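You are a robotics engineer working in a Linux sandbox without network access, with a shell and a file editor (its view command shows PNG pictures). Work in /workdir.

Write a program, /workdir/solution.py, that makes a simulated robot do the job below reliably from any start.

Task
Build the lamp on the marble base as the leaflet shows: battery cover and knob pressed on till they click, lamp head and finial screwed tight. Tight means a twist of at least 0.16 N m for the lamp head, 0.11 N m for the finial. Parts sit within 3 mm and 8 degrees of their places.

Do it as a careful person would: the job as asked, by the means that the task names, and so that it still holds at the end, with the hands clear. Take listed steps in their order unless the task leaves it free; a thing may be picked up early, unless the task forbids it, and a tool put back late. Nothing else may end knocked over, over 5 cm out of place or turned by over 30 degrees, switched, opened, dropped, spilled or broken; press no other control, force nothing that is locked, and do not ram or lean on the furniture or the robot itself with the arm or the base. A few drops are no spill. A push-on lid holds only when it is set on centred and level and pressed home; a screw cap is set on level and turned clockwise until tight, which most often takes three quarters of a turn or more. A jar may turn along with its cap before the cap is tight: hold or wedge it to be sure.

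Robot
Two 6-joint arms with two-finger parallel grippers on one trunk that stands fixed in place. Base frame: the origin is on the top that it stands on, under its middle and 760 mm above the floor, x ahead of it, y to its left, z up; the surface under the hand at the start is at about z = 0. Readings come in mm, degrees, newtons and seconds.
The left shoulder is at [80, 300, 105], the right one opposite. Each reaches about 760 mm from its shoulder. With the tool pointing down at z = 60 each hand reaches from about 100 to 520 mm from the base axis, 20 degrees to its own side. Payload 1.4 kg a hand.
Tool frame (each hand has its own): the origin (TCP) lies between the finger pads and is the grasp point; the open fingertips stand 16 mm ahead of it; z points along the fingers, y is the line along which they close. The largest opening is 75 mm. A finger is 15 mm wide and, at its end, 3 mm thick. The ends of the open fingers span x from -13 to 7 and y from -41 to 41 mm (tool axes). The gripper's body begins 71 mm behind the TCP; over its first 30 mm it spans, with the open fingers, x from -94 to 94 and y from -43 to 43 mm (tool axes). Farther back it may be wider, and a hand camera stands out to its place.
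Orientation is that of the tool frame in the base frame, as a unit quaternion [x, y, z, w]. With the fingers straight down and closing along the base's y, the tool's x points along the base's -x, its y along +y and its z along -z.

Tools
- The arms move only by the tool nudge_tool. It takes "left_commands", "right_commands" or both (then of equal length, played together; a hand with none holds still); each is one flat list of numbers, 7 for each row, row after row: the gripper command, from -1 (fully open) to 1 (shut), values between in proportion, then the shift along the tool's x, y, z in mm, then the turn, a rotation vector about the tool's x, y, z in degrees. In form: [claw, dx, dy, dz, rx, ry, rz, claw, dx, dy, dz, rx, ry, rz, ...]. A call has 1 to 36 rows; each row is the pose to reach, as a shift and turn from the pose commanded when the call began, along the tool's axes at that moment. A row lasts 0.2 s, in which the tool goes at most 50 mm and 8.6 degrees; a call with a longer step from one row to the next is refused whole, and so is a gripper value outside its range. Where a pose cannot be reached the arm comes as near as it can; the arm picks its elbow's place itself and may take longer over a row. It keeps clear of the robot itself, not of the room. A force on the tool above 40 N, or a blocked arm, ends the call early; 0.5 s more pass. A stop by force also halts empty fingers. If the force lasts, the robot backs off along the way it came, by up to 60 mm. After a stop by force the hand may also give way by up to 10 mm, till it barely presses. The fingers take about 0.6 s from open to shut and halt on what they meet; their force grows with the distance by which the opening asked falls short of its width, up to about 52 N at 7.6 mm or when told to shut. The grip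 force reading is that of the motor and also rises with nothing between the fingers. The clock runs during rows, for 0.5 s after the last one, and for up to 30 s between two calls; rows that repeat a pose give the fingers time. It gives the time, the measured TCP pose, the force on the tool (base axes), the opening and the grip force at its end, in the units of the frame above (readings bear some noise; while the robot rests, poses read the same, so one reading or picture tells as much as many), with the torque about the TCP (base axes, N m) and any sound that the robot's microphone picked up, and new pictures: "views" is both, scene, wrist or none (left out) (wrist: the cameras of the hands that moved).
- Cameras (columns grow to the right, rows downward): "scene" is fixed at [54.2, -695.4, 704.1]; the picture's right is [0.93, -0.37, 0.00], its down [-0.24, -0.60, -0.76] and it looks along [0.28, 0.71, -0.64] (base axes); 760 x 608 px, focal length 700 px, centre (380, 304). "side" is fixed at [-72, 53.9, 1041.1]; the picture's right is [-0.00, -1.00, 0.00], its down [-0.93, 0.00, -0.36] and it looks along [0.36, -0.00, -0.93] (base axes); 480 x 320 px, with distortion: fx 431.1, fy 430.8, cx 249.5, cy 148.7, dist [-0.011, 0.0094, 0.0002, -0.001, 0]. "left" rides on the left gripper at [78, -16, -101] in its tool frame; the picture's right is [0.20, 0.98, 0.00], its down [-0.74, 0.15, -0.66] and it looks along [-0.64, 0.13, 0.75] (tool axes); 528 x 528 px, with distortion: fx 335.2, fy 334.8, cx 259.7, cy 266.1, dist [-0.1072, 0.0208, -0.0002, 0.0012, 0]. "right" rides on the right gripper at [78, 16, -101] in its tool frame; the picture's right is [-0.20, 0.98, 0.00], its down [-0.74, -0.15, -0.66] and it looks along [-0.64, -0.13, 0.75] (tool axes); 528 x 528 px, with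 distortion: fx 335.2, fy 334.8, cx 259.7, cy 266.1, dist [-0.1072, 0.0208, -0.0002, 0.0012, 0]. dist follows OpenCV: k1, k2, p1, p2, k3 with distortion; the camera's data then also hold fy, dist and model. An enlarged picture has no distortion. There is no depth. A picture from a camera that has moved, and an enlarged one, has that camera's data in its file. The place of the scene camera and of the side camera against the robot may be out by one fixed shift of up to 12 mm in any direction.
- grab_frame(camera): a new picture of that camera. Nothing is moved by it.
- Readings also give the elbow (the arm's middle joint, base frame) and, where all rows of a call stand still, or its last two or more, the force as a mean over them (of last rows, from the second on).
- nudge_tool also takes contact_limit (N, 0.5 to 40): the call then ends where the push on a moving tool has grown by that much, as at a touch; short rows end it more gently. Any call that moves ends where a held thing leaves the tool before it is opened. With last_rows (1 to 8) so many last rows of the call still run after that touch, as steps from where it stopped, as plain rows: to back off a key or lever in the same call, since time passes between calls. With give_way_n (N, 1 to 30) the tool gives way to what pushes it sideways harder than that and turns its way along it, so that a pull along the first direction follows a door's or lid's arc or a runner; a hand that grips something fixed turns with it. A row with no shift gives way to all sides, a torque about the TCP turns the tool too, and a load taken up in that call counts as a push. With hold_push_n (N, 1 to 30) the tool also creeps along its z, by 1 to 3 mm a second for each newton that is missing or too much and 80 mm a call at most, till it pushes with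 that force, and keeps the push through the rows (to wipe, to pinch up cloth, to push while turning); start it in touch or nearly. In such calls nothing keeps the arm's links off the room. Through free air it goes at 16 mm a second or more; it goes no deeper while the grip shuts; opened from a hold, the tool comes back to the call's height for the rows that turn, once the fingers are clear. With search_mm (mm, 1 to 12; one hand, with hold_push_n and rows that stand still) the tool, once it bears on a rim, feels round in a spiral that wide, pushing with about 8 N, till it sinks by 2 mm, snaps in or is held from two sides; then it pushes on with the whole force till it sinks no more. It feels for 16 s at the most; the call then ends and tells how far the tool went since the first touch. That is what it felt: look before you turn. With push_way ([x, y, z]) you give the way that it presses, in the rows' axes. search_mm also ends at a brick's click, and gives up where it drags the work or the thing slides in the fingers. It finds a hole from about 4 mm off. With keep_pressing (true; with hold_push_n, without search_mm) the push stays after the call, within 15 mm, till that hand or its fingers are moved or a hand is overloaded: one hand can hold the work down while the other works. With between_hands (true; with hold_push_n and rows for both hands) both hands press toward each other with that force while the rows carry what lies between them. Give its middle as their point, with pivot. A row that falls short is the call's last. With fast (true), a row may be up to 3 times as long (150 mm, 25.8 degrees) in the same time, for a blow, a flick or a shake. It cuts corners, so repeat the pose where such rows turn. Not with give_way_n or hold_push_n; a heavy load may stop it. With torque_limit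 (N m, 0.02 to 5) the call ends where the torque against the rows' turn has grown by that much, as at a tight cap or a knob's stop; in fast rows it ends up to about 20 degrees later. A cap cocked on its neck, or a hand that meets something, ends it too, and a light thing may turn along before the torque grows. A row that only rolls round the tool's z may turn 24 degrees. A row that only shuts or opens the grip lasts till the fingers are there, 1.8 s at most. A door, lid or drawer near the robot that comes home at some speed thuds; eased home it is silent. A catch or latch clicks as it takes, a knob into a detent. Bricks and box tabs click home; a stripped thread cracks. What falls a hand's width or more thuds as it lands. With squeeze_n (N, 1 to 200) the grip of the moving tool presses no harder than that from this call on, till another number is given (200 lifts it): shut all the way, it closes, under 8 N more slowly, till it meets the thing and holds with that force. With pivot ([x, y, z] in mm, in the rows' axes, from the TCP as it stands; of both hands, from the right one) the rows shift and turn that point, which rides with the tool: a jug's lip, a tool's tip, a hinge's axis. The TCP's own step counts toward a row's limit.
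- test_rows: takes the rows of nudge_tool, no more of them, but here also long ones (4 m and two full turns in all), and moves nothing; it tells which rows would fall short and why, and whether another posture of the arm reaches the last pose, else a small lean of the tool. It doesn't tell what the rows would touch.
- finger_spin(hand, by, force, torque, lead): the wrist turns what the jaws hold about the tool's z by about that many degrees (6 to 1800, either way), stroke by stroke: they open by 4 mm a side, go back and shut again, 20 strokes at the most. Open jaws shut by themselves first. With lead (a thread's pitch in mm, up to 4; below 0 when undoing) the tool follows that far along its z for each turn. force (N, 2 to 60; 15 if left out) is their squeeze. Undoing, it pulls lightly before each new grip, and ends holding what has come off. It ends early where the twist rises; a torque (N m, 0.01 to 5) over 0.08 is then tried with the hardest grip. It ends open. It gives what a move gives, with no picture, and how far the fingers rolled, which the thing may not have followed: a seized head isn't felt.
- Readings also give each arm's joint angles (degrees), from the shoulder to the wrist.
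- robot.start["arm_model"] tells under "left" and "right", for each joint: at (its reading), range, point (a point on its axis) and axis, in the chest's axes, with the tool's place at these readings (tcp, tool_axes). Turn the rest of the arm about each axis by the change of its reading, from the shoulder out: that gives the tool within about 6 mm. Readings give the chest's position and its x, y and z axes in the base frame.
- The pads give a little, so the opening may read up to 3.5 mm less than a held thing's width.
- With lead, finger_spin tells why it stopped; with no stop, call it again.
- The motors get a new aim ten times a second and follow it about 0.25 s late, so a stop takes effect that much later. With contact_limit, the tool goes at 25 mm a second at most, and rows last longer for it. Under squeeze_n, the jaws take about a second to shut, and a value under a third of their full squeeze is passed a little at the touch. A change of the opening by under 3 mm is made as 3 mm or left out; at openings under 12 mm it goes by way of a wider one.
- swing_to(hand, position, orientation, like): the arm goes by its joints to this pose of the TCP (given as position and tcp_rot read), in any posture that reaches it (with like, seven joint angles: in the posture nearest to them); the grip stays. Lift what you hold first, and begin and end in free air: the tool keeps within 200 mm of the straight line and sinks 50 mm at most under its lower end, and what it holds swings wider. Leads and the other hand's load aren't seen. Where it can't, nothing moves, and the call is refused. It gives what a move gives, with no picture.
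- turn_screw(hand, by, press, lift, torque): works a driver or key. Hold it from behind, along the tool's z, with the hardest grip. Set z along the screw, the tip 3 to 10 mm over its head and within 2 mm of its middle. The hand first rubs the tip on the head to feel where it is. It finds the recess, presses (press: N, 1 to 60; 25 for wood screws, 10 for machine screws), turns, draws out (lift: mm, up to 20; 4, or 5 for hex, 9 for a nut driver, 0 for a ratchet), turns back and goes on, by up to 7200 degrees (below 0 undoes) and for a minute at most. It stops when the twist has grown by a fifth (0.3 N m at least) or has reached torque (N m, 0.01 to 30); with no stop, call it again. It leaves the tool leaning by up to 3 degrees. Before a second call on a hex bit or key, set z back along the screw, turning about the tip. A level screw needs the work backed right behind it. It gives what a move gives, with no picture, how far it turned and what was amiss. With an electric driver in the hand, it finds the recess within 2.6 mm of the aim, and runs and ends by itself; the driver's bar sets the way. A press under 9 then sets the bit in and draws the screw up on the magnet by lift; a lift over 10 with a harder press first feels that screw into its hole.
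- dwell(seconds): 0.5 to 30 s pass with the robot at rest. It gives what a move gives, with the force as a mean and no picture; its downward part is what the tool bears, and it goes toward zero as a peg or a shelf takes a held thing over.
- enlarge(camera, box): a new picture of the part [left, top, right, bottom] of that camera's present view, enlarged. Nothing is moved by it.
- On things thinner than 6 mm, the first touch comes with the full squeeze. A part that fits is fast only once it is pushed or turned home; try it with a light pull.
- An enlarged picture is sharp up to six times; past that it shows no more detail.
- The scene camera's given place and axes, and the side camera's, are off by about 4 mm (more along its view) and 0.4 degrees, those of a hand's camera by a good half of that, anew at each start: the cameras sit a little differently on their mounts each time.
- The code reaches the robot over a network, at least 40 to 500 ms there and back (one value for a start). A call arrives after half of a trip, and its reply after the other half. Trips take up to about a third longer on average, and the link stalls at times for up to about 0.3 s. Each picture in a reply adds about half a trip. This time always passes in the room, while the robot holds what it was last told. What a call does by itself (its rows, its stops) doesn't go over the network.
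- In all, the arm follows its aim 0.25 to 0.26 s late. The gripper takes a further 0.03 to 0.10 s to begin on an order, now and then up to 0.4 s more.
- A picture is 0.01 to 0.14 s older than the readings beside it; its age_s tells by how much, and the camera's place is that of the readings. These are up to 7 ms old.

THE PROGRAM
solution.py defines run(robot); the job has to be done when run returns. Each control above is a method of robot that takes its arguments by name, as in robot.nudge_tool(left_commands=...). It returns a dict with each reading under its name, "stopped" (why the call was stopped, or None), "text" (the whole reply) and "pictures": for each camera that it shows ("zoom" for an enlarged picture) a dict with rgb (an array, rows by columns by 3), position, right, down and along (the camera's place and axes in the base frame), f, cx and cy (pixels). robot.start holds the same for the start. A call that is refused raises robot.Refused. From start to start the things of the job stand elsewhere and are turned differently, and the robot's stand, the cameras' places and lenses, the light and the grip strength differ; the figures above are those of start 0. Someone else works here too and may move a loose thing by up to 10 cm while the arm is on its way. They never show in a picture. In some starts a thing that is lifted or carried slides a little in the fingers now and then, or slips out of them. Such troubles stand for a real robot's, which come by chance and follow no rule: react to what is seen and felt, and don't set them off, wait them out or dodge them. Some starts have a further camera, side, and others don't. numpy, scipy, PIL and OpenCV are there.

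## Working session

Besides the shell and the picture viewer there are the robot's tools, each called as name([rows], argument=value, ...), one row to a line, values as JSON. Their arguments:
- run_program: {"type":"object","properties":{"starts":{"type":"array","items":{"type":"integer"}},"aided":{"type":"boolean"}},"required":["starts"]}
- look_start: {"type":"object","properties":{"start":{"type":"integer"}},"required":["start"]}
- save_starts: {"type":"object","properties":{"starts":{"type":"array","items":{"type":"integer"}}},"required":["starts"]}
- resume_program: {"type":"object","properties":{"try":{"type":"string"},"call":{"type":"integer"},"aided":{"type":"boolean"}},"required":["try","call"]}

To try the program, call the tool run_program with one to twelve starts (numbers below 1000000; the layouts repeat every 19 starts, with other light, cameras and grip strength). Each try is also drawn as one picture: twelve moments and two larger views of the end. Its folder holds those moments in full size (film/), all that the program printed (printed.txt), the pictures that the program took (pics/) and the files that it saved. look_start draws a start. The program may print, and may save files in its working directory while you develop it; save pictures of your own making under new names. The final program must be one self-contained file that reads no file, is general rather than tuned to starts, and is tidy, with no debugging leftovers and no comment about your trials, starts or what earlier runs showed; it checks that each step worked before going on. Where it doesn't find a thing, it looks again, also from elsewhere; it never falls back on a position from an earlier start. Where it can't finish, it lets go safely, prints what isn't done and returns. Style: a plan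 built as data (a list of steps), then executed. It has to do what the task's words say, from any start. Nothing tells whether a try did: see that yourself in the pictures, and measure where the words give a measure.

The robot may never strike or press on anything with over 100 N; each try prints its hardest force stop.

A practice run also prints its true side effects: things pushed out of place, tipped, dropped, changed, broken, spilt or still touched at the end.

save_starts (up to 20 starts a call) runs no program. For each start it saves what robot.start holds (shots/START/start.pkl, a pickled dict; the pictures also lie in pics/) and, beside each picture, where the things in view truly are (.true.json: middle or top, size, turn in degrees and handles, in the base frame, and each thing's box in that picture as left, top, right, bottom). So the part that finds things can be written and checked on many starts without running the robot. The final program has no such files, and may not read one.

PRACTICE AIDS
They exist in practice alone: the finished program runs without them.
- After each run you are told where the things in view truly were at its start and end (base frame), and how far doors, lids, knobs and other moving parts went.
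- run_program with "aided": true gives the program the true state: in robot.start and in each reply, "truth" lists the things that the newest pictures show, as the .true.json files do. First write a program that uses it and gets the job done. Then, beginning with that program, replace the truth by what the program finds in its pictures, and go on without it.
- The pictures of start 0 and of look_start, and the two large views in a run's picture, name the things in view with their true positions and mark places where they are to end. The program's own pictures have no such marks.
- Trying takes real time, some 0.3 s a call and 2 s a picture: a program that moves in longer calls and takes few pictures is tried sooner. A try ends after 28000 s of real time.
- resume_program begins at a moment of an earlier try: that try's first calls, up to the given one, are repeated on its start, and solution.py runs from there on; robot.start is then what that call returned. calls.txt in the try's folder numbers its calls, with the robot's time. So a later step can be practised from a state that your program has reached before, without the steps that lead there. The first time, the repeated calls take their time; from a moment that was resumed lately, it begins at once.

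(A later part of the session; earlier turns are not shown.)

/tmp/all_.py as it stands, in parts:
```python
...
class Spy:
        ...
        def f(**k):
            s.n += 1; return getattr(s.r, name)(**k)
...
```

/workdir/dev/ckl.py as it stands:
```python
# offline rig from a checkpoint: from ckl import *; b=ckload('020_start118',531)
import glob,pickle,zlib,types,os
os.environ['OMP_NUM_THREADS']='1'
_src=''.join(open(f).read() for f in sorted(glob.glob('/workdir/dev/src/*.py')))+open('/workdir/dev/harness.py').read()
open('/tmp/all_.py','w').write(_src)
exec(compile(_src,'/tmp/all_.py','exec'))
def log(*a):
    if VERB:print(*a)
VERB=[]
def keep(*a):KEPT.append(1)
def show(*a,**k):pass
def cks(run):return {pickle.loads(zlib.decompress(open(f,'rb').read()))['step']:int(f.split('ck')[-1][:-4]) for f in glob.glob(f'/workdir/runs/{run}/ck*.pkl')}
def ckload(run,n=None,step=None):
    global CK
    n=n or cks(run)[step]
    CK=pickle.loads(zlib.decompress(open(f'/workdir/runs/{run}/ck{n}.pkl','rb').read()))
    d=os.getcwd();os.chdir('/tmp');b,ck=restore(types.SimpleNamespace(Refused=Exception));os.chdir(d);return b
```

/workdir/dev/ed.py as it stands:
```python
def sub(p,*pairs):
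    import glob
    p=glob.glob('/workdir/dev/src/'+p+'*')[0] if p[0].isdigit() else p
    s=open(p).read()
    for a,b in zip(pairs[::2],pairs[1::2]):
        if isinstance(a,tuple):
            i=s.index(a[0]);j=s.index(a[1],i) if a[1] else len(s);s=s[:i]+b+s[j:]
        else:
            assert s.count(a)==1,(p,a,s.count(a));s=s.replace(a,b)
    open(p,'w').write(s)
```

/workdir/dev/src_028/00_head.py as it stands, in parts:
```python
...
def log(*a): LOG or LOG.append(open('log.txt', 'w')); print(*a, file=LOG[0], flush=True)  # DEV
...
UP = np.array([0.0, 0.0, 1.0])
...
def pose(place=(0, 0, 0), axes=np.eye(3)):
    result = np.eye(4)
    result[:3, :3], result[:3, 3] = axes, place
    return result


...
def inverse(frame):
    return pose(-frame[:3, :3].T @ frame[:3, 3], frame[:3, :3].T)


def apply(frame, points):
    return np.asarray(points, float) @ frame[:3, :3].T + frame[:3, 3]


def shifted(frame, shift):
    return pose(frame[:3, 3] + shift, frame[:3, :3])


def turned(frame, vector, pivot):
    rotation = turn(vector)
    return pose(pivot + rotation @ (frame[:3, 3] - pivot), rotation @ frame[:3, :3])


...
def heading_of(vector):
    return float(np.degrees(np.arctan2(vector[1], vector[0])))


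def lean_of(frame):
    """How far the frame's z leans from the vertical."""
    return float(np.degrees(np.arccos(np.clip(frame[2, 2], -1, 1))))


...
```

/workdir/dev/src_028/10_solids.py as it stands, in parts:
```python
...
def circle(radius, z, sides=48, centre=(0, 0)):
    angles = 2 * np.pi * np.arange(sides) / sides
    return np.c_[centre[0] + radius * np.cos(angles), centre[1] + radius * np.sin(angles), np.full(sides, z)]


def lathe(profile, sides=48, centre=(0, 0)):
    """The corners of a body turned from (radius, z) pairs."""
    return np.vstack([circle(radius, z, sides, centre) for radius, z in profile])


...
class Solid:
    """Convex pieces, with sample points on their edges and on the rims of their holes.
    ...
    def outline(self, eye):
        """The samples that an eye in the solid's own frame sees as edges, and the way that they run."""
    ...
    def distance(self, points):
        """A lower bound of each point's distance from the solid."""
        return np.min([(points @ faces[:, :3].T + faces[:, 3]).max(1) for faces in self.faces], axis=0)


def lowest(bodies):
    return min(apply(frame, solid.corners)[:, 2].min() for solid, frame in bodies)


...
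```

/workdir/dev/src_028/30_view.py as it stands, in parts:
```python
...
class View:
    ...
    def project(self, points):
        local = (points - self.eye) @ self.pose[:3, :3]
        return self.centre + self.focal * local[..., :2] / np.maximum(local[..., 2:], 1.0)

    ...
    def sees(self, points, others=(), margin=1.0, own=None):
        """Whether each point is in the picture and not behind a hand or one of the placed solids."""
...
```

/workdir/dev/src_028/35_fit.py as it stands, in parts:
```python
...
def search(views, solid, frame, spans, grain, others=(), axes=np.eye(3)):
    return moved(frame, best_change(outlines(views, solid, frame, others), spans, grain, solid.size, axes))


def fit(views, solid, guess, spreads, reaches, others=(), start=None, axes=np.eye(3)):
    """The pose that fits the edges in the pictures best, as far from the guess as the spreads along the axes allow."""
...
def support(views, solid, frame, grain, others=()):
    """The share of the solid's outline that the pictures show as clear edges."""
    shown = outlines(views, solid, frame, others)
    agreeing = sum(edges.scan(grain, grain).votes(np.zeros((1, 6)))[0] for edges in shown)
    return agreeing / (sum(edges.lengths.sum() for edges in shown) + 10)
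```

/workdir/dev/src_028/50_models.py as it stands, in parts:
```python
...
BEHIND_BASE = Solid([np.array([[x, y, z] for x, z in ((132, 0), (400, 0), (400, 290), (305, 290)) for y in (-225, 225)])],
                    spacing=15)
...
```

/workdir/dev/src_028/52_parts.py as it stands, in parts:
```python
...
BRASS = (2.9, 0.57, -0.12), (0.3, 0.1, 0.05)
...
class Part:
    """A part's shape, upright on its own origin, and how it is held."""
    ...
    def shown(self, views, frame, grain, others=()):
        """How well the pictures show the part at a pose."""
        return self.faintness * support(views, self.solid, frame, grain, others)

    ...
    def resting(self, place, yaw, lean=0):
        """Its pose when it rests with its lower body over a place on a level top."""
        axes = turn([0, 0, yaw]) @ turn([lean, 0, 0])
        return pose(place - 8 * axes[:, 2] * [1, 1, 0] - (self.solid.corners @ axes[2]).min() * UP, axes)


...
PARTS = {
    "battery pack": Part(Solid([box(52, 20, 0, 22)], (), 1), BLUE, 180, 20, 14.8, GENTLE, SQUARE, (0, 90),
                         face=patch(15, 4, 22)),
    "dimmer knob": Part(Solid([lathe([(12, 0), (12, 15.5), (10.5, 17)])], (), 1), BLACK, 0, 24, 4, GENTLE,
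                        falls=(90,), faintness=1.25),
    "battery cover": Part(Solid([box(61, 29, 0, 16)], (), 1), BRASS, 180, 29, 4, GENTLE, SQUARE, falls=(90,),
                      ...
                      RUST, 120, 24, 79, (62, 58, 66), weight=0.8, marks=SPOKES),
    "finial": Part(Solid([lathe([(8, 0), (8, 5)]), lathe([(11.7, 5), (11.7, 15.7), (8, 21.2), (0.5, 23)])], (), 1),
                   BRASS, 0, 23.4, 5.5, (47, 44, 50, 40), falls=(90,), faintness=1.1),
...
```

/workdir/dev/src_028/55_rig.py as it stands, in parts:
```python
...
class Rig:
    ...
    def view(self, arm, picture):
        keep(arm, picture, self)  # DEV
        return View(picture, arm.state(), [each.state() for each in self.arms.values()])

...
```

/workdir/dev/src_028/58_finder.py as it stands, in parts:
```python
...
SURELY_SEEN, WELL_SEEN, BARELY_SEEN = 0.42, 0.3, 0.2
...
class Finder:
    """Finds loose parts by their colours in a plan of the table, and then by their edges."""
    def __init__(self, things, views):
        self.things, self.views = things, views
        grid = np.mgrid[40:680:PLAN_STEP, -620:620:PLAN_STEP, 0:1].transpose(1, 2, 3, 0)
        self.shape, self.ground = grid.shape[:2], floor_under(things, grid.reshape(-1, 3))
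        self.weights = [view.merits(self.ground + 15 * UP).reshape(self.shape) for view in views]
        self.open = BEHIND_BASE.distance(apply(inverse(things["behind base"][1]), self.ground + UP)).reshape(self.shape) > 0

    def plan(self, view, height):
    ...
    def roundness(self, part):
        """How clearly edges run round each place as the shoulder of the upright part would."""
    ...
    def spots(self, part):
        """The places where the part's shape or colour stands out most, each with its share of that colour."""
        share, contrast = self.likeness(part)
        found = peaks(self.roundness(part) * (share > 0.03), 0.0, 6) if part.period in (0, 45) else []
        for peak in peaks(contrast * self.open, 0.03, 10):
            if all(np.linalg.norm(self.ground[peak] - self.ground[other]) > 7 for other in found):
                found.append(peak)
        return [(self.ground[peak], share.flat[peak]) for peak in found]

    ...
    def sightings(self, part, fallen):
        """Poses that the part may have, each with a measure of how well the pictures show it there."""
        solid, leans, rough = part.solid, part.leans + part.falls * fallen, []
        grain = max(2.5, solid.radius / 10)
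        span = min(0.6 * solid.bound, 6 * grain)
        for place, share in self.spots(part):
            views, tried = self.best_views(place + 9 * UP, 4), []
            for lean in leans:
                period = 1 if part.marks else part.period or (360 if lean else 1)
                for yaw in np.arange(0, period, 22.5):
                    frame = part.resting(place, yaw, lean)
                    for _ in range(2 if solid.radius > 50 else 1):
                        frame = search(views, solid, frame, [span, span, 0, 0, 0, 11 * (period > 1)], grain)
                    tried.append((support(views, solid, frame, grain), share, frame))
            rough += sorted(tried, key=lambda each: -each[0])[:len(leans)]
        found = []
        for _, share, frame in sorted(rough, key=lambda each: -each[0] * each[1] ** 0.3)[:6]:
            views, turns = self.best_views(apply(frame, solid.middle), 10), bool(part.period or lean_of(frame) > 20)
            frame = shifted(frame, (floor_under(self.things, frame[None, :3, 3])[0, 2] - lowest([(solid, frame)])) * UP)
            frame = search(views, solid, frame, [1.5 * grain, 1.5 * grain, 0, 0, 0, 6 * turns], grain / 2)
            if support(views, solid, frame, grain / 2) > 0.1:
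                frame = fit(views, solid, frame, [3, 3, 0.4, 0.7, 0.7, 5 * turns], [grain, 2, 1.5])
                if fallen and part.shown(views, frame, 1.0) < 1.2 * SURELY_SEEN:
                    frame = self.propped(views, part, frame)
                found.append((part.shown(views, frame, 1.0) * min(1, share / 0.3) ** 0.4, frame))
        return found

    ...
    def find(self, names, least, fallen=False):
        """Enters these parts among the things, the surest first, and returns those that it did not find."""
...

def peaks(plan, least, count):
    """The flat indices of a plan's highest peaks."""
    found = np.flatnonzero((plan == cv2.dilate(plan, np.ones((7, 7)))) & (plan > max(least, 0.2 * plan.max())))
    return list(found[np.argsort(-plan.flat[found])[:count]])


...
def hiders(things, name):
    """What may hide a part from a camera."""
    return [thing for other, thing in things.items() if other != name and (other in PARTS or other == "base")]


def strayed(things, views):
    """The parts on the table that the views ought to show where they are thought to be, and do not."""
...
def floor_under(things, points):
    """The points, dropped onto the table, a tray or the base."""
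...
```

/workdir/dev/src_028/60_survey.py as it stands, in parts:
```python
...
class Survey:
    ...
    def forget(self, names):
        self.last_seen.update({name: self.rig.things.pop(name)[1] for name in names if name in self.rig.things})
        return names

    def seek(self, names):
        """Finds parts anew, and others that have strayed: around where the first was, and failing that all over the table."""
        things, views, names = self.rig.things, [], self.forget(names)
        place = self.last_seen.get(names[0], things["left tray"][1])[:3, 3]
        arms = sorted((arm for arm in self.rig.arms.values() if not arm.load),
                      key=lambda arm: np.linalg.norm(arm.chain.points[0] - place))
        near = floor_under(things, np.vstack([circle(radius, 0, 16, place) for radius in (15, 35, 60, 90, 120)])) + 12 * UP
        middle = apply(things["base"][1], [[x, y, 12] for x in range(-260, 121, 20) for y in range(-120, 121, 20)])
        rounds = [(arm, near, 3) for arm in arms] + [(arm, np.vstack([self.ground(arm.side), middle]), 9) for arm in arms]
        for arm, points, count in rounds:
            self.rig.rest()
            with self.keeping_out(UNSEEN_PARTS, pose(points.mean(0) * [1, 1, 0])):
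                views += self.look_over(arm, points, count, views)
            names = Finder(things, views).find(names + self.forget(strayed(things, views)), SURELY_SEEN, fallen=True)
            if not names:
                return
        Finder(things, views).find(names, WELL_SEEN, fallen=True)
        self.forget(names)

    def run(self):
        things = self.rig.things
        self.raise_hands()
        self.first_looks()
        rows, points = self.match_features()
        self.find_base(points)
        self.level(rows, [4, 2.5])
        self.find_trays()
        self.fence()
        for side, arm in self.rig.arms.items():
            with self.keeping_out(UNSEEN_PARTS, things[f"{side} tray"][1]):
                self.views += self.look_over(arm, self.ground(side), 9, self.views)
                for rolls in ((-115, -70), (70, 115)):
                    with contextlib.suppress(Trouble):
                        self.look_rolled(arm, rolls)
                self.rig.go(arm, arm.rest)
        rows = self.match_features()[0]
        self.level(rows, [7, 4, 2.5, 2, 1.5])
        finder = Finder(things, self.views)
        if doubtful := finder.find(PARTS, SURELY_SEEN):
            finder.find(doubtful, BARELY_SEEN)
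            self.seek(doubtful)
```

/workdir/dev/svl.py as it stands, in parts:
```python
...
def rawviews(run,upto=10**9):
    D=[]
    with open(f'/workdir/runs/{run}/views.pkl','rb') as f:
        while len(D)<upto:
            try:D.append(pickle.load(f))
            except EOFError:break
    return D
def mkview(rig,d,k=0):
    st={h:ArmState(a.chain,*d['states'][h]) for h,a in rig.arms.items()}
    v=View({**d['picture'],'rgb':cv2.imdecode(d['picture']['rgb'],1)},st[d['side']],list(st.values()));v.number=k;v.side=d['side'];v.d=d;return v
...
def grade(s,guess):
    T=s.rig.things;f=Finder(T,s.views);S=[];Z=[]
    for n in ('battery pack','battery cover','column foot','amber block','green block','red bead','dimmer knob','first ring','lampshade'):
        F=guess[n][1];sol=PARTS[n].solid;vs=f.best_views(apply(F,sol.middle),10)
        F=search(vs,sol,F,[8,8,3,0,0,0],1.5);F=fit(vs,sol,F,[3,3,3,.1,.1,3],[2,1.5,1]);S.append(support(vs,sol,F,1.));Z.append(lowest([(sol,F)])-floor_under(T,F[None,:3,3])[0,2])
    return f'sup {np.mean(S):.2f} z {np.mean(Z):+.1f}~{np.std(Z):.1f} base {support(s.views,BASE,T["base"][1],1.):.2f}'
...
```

View /tmp/m.png

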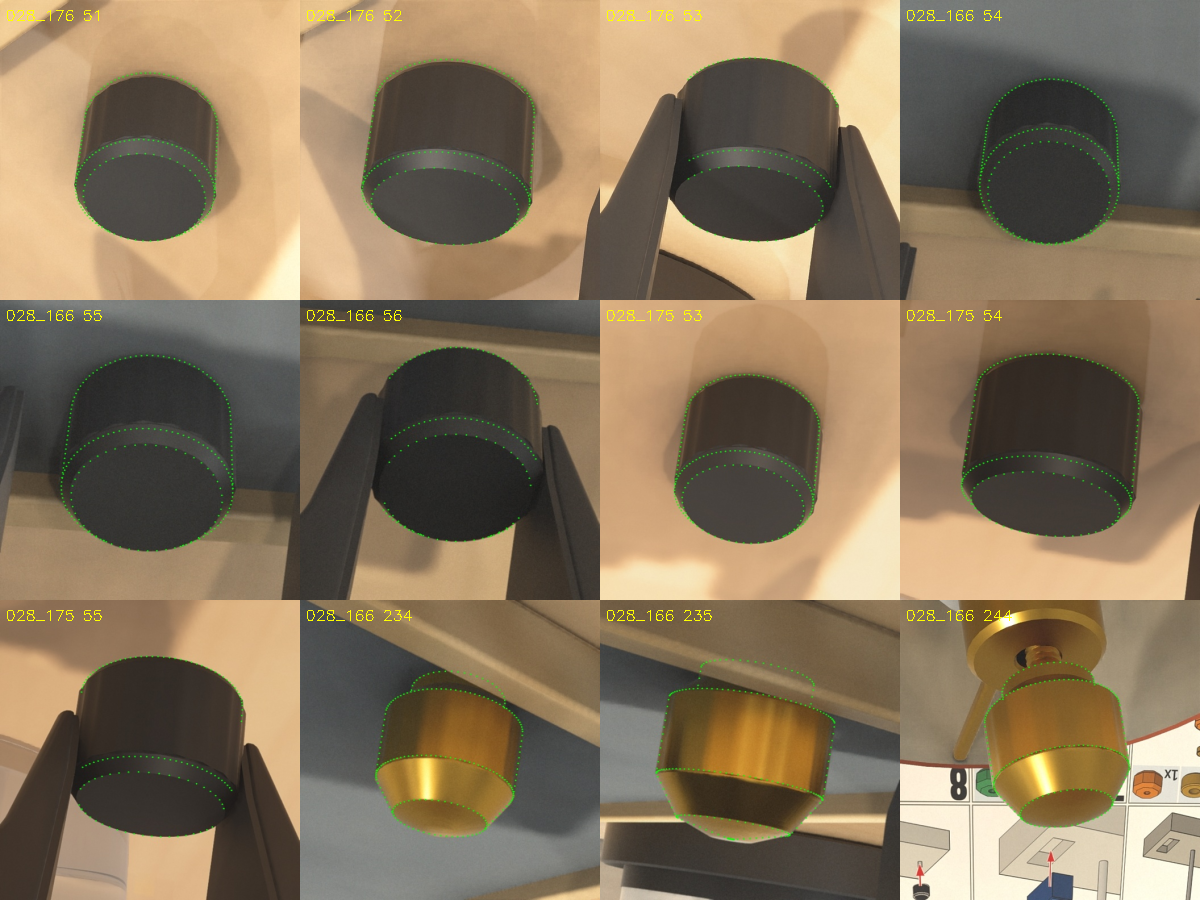

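```bash
cd /workdir/dev; cat >> svl.py <<'E'
def replay(tag):
    """the builder with the run's own calibration, and a function that gives view k with the things of that moment entered"""
    run=tag.replace('_','_start');b=ckload(run,step=0);D=rawviews(run)
    def at(k):
        for n in list(b.things):
            if n in PARTS:del b.things[n]
        b.things.update({n:(PARTS[n].solid,F) for n,F in D[k]['things'].items() if n in PARTS});return mkview(b.rig,D[k],k)
    return b,at
def drawn(v,items,S=330):
    im=v.rgb[...,::-1].copy()
    for so,F in items:
        P=apply(F,so.outline(apply(inverse(F),v.eye))[0])
        for u in v.project(P[v.sees(P)]):cv2.circle(im,tuple((u*16).astype(int)),20,(0,255,0),-1,cv2.LINE_AA,4)
    return cv2.resize(im,(S,S),interpolation=cv2.INTER_AREA)
E
cat > t79.py <<'E'
from svl import *
b,at=replay('028_176');V=[];F=[]
def mk(p):
    rn,zn,zc,rh=p
    return Solid([lathe([(rn,0),(rn,zn)]),lathe([(rn,zn),(11.7,zc),(11.7,15.7),(8,21.2),(.5,23)])],[(circle(rh,0),-UP)],1)
p=np.array([7.5,2.5,6,3.3]);so=mk(p)
for k in(244,245,271,272):
    v=at(k);G=b.things['finial'][1];G=turned(G,180*G[:3,0],apply(G,[0,0,11]));G=search([v],so,G,[4,4,0,0,0,0],.7,(),v.pose[:3,:3]);G=fit([v],so,G,[3,3,3,6,6,0],[2,1.5,1,.6,.6]);V.append(v);F.append(G)
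def sc(p):
    so=mk(p);G=[fit([v],so,f,[3,3,3,6,6,0],[.6,.4]) for v,f in zip(V,F)];return np.mean([support([v],so,f,.2) for v,f in zip(V,G)]),G
best,F=sc(p)
for st in(.4,.4,.2,.1):
    for i in range(4):
        for sg in(1,-1):
            q=p.copy();q[i]+=sg*st;s,G=sc(q)
            if s>best:best,F,p=s,G,q;break
    print(p,best)
print([(round(lean_of(f)),round(lowest([(mk(p),f)]),1)) for f in F])
cv2.imwrite('/tmp/m.png',np.hstack([drawn(v,[(mk(p),f)]) for v,f in zip(V,F)]))
E
python3 t79.py
```

```text
[7.9 2.1 5.6 3.7] 0.46578834642996614
[7.5 2.1 5.6 4.1] 0.4725173361227681
[7.7 1.9 5.4 3.9] 0.48539171713709783
[7.8 1.9 5.3 4. ] 0.4949318700271562
[(179, np.float64(7.4)), (177, np.float64(8.0)), (160, np.float64(7.6)), (160, np.float64(7.8))]
```

View /tmp/m.png

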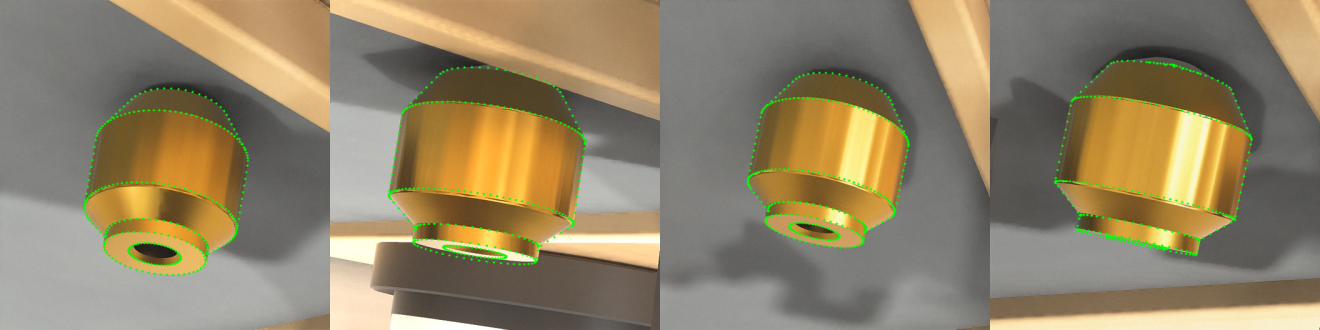

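```bash
cd /workdir/dev; cat > t80.py <<'E'
from svl import *
import re
def mk(p):
    r,zc,z1,r2,z2,r3,z3=p
    return Solid([lathe([(8,0),(8,2)]),lathe([(8,2),(r,zc),(r,z1),(r2,z2),(r3,z3)])],[(circle(4.1,0),-UP)],1)
p=np.array([12,5.5,16.2,8.2,21.8,3,23.8]);so=mk(p);V=[];F=[];old=PARTS['finial'].solid;O=[];Z=[]
b,at=replay('028_176')
for k in(244,245,271,272):
    v=at(k);G=b.things['finial'][1];G=turned(G,180*G[:3,0],apply(G,[0,0,11]));G=search([v],so,G,[4,4,0,0,0,0],.7,(),v.pose[:3,:3]);G=fit([v],so,G,[3,3,3,6,6,0],[2,1.5,1,.6,.6]);V.append(v);F.append(G);Z.append(5)
for r in(158,161,162,170,175,187):
    b,at=replay(f'028_{r}');t=open(f'../runs/028_start{r}/log.txt').read()
    for k in re.findall(r'picture (\d+) \w+\n    locate finial',t)[:2]:
        v=at(int(k));G=b.things['finial'][1];G=search([v],so,G,[4,4,0,0,0,0],.7,(),v.pose[:3,:3]);V.append(v);F.append(fit([v],so,G,[3,3,3,1,1,0],[2,1.5,1,.6,.6]));Z.append(floor_under(b.things,G[None,:3,3])[0,2])
        G=fit([v],old,G,[3,3,3,1,1,0],[2,1.5,1,.6,.6]);O.append((support([v],old,G,.2),G[2,3]-Z[-1]))
print('old',np.mean(O,0))
def sc(p):
    so=mk(p);G=[fit([v],so,f,[3,3,3,2,2,0],[.6,.4]) for v,f in zip(V,F)];return np.mean([support([v],so,f,.2) for v,f in zip(V,G)]),G
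best,F=sc(p)
for st in(.4,.3,.2,.1):
    for i in range(1,7):
        for sg in(1,-1):
            q=p.copy();q[i]+=sg*st;s,G=sc(q)
            if s>best:best,F,p=s,G,q;break
    print(p,best)
print(np.array([(lowest([(mk(p),f)])-z,support([v],mk(p),f,.2)) for f,z,v in zip(F,Z,V)]).T)
E
python3 t80.py
```

```text
old [0.49 1.08]
[12.   5.5 16.6  8.2 21.8  3.  23.8] 0.44790330880579216
[12.   5.5 16.6  8.2 21.8  3.  24.1] 0.44955451965254006
[12.   5.5 16.6  8.4 21.8  2.8 24.1] 0.4497885425398783
[12.   5.6 16.5  8.3 21.7  2.8 24. ] 0.4562986840635872
[[-0.14  1.46 -0.74  0.29 -0.03  0.92 -2.93 -2.43 -0.21  0.38 -0.19  0.69  0.41 -1.75 -0.11  0.81]
 [ 0.56  0.46  0.53  0.53  0.38  0.41  0.5   0.5   0.4   0.47  0.41  0.44  0.28  0.51  0.43  0.46]]
```

```bash
cd /workdir/dev; cat > p_.py <<'E'
from ed import sub
sub('52',('''    "finial": Part(''','}\n'),'''    "finial": Part(Solid([lathe([(7.9, 0), (7.9, 2.5)]), lathe([(7.9, 2), (11.85, 5.4), (11.85, 16.1), (8.1, 21.5), (0.5, 23.8)])],
                         [(circle(4, 0), -UP)], 1), BRASS, 0, 23.4, 5.5, (47, 44, 50, 40), falls=(55, 90, 124, 163, 180),
                   faintness=1.1),
''','''(10.5, 17)])], (), 1), BLACK, 0, 24, 4, GENTLE,
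                        falls=(90,), faintness''','''(10.5, 17)])], [(circle(3.4, 0), -UP)], 1),
                        BLACK, 0, 24, 4, GENTLE, falls=(90, 180), faintness''')
sub('58','(360 if lean else 1)','(360 if lean % 180 else 1)',
'''        self.open = BEHIND_BASE.distance(apply(inverse(things["behind base"][1]), self.ground + UP)).reshape(self.shape) > 0
''','''        taken = [thing for name, thing in things.items() if name in PARTS or name == "behind base"]
        self.free = np.all([solid.distance(apply(inverse(frame), self.ground + 7 * UP)) > 0 for solid, frame in taken], 0).reshape(self.shape)
''','self.roundness(part) * (share > 0.03)','self.roundness(part) * self.free * (share > 0.03)','contrast * self.open','contrast * self.free')
E
python3 p_.py; cat > t81.py <<'E'
from svl import *
for tag,ks in(('028_176',(240,241,242)),('028_176',(267,268,269))):
    b,at=replay(tag);vs=[at(k) for k in ks];t=time.time();f=Finder(b.things,vs)
    for s,F in sorted(f.sightings(PARTS['finial'],True),key=lambda e:-e[0]):print(round(s,2),apply(F,[0,0,12]),round(lean_of(F)),round(heading_of(F[:3,2])))
    print(time.time()-t)
E
python3 t81.py; grep -n -A22 "TROUBLE.*left the tool" ../runs/026_start155/log.txt ../runs/028_start166/log.txt | grep -E "picture|found|HALT|sight" | cut -c1-200;  grep -h -E "HALT.*left the tool|  found" ../runs/02[0368]_*/log.txt | grep -A1 HALT | cut -c1-70 | grep -v "^--" | paste - -
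```

```text
0.74 [207.33 217.33  17.57] 0 -140
0.7 [206.82 217.48  16.68] 176 51
0.7 [206.86 217.43  16.75] 176 44
0.69 [206.59 217.16  16.83] 180 52
0.54 [208.95 215.58  16.59] 163 -33
0.49 [207.03 216.54  17.07] 90 -122
7.5941221714019775
0.69 [205.27 222.26  20.64] 16 57
0.61 [205.32 221.95  16.85] 163 -121
0.61 [205.18 222.06  16.81] 163 -128
0.56 [204.47 221.77  18.68] 55 -135
0.55 [204.56 221.54  18.71] 55 -154
0.51 [204.66 222.52  18.65] 55 149
8.268012523651123
../runs/026_start155/log.txt-2285-  picture 252 right
../runs/026_start155/log.txt-2286-  picture 253 left
../runs/026_start155/log.txt-2288-    sight [ 0.72 -0.36 -1.12] [0.28 0.16 0.  ] support [0.   0.47] off [  0.75  -0.28 236.18] lean 0.3 [252, 253]
../runs/026_start155/log.txt-2292-  picture 254 left
../runs/026_start155/log.txt-2293-  picture 255 left
../runs/026_start155/log.txt-2299-  picture 256 left
../runs/028_start166/log.txt-2316-  picture 246 right
../runs/028_start166/log.txt-2317-  picture 247 left
../runs/028_start166/log.txt-2320-    sight [ 0.92 -0.07 -0.44] [ 0.16  0.68 -0.  ] support [0.61 0.  ] off [  0.9   -0.17 236.86] lean 0.7 [246, 247]
../runs/028_start166/log.txt-2324-  picture 248 right
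../runs/028_start166/log.txt-2325-  picture 249 right
../runs/028_start166/log.txt-2331-  picture 250 right
   HALT right 861.0 [ 496.69 -196.54  242.  ] F [0.1, -0.2, -1.6] 19.8	  found green block [519.97 -69.74  -0.71] 30 1 0.58
   HALT left 2402.1 [386.89  56.65 268.55] F [-0.1, 0.3, -0.2] 0.0 sto	  found first ring [429.31 -39.67   5.22] 0 0 0.78
   HALT right 461.9 [ 290.07 -209.87   98.65] F [0.4, 0.5, 0.0] 16.0 s	  found column foot [ 282.13 -241.01    0.18] 0 0 0.39
   HALT left 1101.0 [517.56 307.52  51.48] F [-0.3, -0.6, -0.6] 0.0 st	  found diffuser tube [242.97 179.73   5.08] 0 0 0.81
   HALT left 295.9 [173.62 444.87  58.58] F [-0.6, -0.7, -1.6] 35.9 st	  found battery pack [178.81 424.58   0.01] 41 1 0.67
   HALT left 346.0 [244.57 392.71 133.28] F [-0.3, 0.6, -1.7] 38.9 sto	  found battery pack [236.8  388.78  14.45] 10 90 0.72
   HALT left 1997.9 [389.12  41.98 265.03] F [-0.4, 0.6, 1.6] 0.0 stop	  found column foot [ 305.25 -288.53    4.57] 0 1 0.78
   HALT right 1066.6 [ 307.15 -292.05   62.73] F [-0.1, 0.2, -1.6] 27.	  found column foot [ 304.43 -288.42    4.58] 0 0 0.85
   HALT right 697.8 [ 365.21 -413.96   60.06] F [1.3, 0.4, -2.3] 27.7 	  found clear block [ 350.74 -437.41   -0.7 ] 22 0 0.72
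   HALT right 1300.4 [275.03 -40.99  70.69] F [-0.4, -0.4, -2.6] 20.1 	  found lamp head [271.2  -50.46  18.93] 160 101 0.68
   HALT right 813.9 [ 420.56 -408.19   60.67] F [-1.5, -0.5, -1.8] 5.7	  found second ring [ 417.75 -413.26    0.76] 0 0 0.64
   HALT right 826.9 [ 296.36 -211.04   66.11] F [0.1, 0.4, -2.0] 0.0 s	  found second ring [ 297.87 -207.85    5.18] 0 0 0.8
   HALT right 270.7 [276.23 191.56  78.96] F [0.1, -0.5, 0.7] 0.0 stop	  found battery pack [277.4  195.17   4.25] 100 0 0.65
   HALT right 2044.8 [415.62 -45.2  273.16] F [-0.1, -2.3, -0.6] 0.0 s	  found diffuser tube [245.02 147.02   5.67] 0 0 0.78
   HALT right 637.0 [ 253.64 -241.57   63.14] F [0.5, 0.8, -1.8] 0.0 s	  found first ring [ 200.67 -437.62    0.02] 0 0 0.79
   HALT right 1705.8 [191.72 251.56  67.86] F [-0.1, 0.3, -1.2] 0.2 st	  found finial [207.25 217.09   5.56] 0 0 0.74
   HALT left 1563.1 [393.85 -17.62 277.59] F [-0.2, 1.2, -0.4] 0.0 sto	
```

```bash
cd /workdir/dev; cat > p_.py <<'E'
from ed import sub
sub('58','''def peaks(plan''','''def way_up(view, part, frame, others):
    """Of the poses in which a part can rest about where it was found, the one that a close view shows best."""
    solid, middle = part.solid, apply(frame, part.solid.middle)
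    frames = [frame, turned(frame, 180 * frame[:3, 0], middle)]
    for lean in part.leans + part.falls:
        for yaw in range(0, 360, 20 if lean % 180 else 360):
            rest = part.resting(lowest([(solid, frame)]) * UP, yaw, lean)
            frames.append(shifted(rest, (middle - apply(rest, solid.middle)) * [1, 1, 0]))
    starts = [search([view], solid, each, [5, 5, 0, 0, 0, 0], 0.7, others, view.pose[:3, :3]) for each in frames]
    frames = [fit([view], solid, each, [2, 2, 1.5, 4, 4, 5], [1.5, 1, 0.6], others, start) for each, start in zip(frames, starts)]
    log('  ways up', sorted([(round(float(part.shown([view], each, 0.4, others)), 2), round(lean_of(each))) for each in frames])[::-1][:12])  # DEV
    return max(frames, key=lambda each: part.shown([view], each, 0.4, others) + 0.04 * (lean_of(each) < 8))


def peaks(plan''')
sub('60',('''            names = Finder(things, views).find(names + self.forget''','''    def run(self)'''),'''            sought += self.forget(strayed(things, views))
            if not Finder(things, views).find([name for name in sought if name not in things], SURELY_SEEN, fallen=True):
                break
        else:
            Finder(things, views).find([name for name in sought if name not in things], WELL_SEEN, fallen=True)
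            self.forget(names)
        for name in sought:
            if name in things and 180 in PARTS[name].falls:
                self.examine(name)

''')
E
cat > t82.py <<'E'
from svl import *
import re
VERB.append(1)
b,at=replay('028_176')
for k in(244,271):
    v=at(k);t=time.time();F=way_up(v,PARTS['finial'],b.things['finial'][1],[]);print(k,lean_of(F),time.time()-t)
for r in(158,161,162,165,166,170,175,187):
    b,at=replay(f'028_{r}');t=open(f'../runs/028_start{r}/log.txt').read()
    for n in('finial','dimmer knob'):
        v=at(int(re.findall(r'picture (\d+) \w+\n    locate '+n,t)[0]));print(r,n[:6],end='');F=way_up(v,PARTS[n],b.things[n][1],hiders(b.things,n))
E
python3 - <<'E'
s=open('p_.py').read();exec(s[:s.index("sub('60'")])
E
python3 t82.py | tr -d '(,' | cut -c1-150
```

```text
  ways up [0.62 179) 0.62 179) 0.57 0) 0.57 0) 0.34 162) 0.33 160) 0.32 160) 0.32 123) 0.3 163) 0.29 52) 0.28 123) 0.27 164)]
244 178.7397097322594 4.78133487701416
  ways up [0.55 160) 0.54 160) 0.5 161) 0.45 21) 0.44 163) 0.35 127) 0.35 55) 0.31 91) 0.31 89) 0.3 125) 0.29 90) 0.29 58)]
271 159.78766508618338 4.931622743606567
158 finial  ways up [0.52 1) 0.52 1) 0.43 179) 0.43 179) 0.32 124) 0.3 165) 0.29 165) 0.29 161) 0.29 160) 0.28 166) 0.27 55) 0.26 91)]
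158 dimmer  ways up [0.57 178) 0.57 178) 0.53 0) 0.53 0) 0.33 93) 0.29 89) 0.23 91) 0.23 91) 0.21 90) 0.18 90) 0.17 91) 0.16 92)]
161 finial  ways up [0.62 1) 0.62 1) 0.49 180) 0.49 180) 0.37 91) 0.36 93) 0.33 91) 0.32 160) 0.3 128) 0.3 123) 0.29 164) 0.27 164)]
161 dimmer  ways up [0.61 178) 0.61 178) 0.58 2) 0.58 1) 0.38 92) 0.31 91) 0.26 92) 0.22 90) 0.21 92) 0.21 91) 0.16 91) 0.16 89)]
162 finial  ways up [0.55 1) 0.54 1) 0.45 179) 0.45 179) 0.3 163) 0.26 163) 0.26 55) 0.25 90) 0.24 161) 0.24 90) 0.23 89) 0.22 162)]
162 dimmer  ways up [0.63 178) 0.63 178) 0.57 3) 0.57 3) 0.34 93) 0.3 92) 0.28 88) 0.25 90) 0.23 92) 0.23 91) 0.21 90) 0.21 88)]
165 finial  ways up [0.57 1) 0.56 1) 0.34 178) 0.34 178) 0.33 92) 0.3 91) 0.29 123) 0.26 123) 0.26 91) 0.25 164) 0.25 164) 0.24 126)]
165 dimmer  ways up [0.52 178) 0.52 178) 0.5 0) 0.5 0) 0.28 92) 0.27 91) 0.25 92) 0.21 91) 0.15 92) 0.14 91) 0.13 92) 0.1 92)]
166 finial  ways up [0.49 0) 0.48 0) 0.4 180) 0.4 180) 0.29 164) 0.29 164) 0.25 124) 0.25 90) 0.25 57) 0.25 54) 0.24 163) 0.24 125)]
166 dimmer  ways up [0.53 1) 0.53 1) 0.5 177) 0.5 177) 0.34 92) 0.28 93) 0.26 90) 0.22 91) 0.19 92) 0.19 90) 0.19 89) 0.18 90)]
170 finial  ways up [0.48 1) 0.48 1) 0.37 179) 0.37 179) 0.31 122) 0.29 165) 0.29 91) 0.29 89) 0.27 163) 0.27 162) 0.27 90) 0.26 91)]
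170 dimmer  ways up [0.57 178) 0.56 178) 0.53 1) 0.53 1) 0.38 93) 0.38 92) 0.35 89) 0.34 89) 0.21 91) 0.21 91) 0.19 91) 0.19 91)]
175 finial  ways up [0.56 1) 0.56 1) 0.38 179) 0.37 179) 0.33 91) 0.32 91) 0.28 122) 0.24 125) 0.23 164) 0.23 164) 0.23 123) 0.23 90)]
175 dimmer  ways up [0.57 2) 0.57 1) 0.54 177) 0.54 177) 0.3 92) 0.3 89) 0.25 89) 0.24 91) 0.24 89) 0.22 92) 0.22 91) 0.19 92)]
187 finial  ways up [0.57 1) 0.57 1) 0.48 179) 0.48 179) 0.34 160) 0.33 160) 0.32 124) 0.32 91) 0.29 166) 0.27 128) 0.27 89) 0.27 88)]
187 dimmer  ways up [0.63 178) 0.63 178) 0.58 2) 0.58 2) 0.4 88) 0.38 94) 0.33 88) 0.32 93) 0.22 91) 0.21 92) 0.2 92) 0.18 90)]
```

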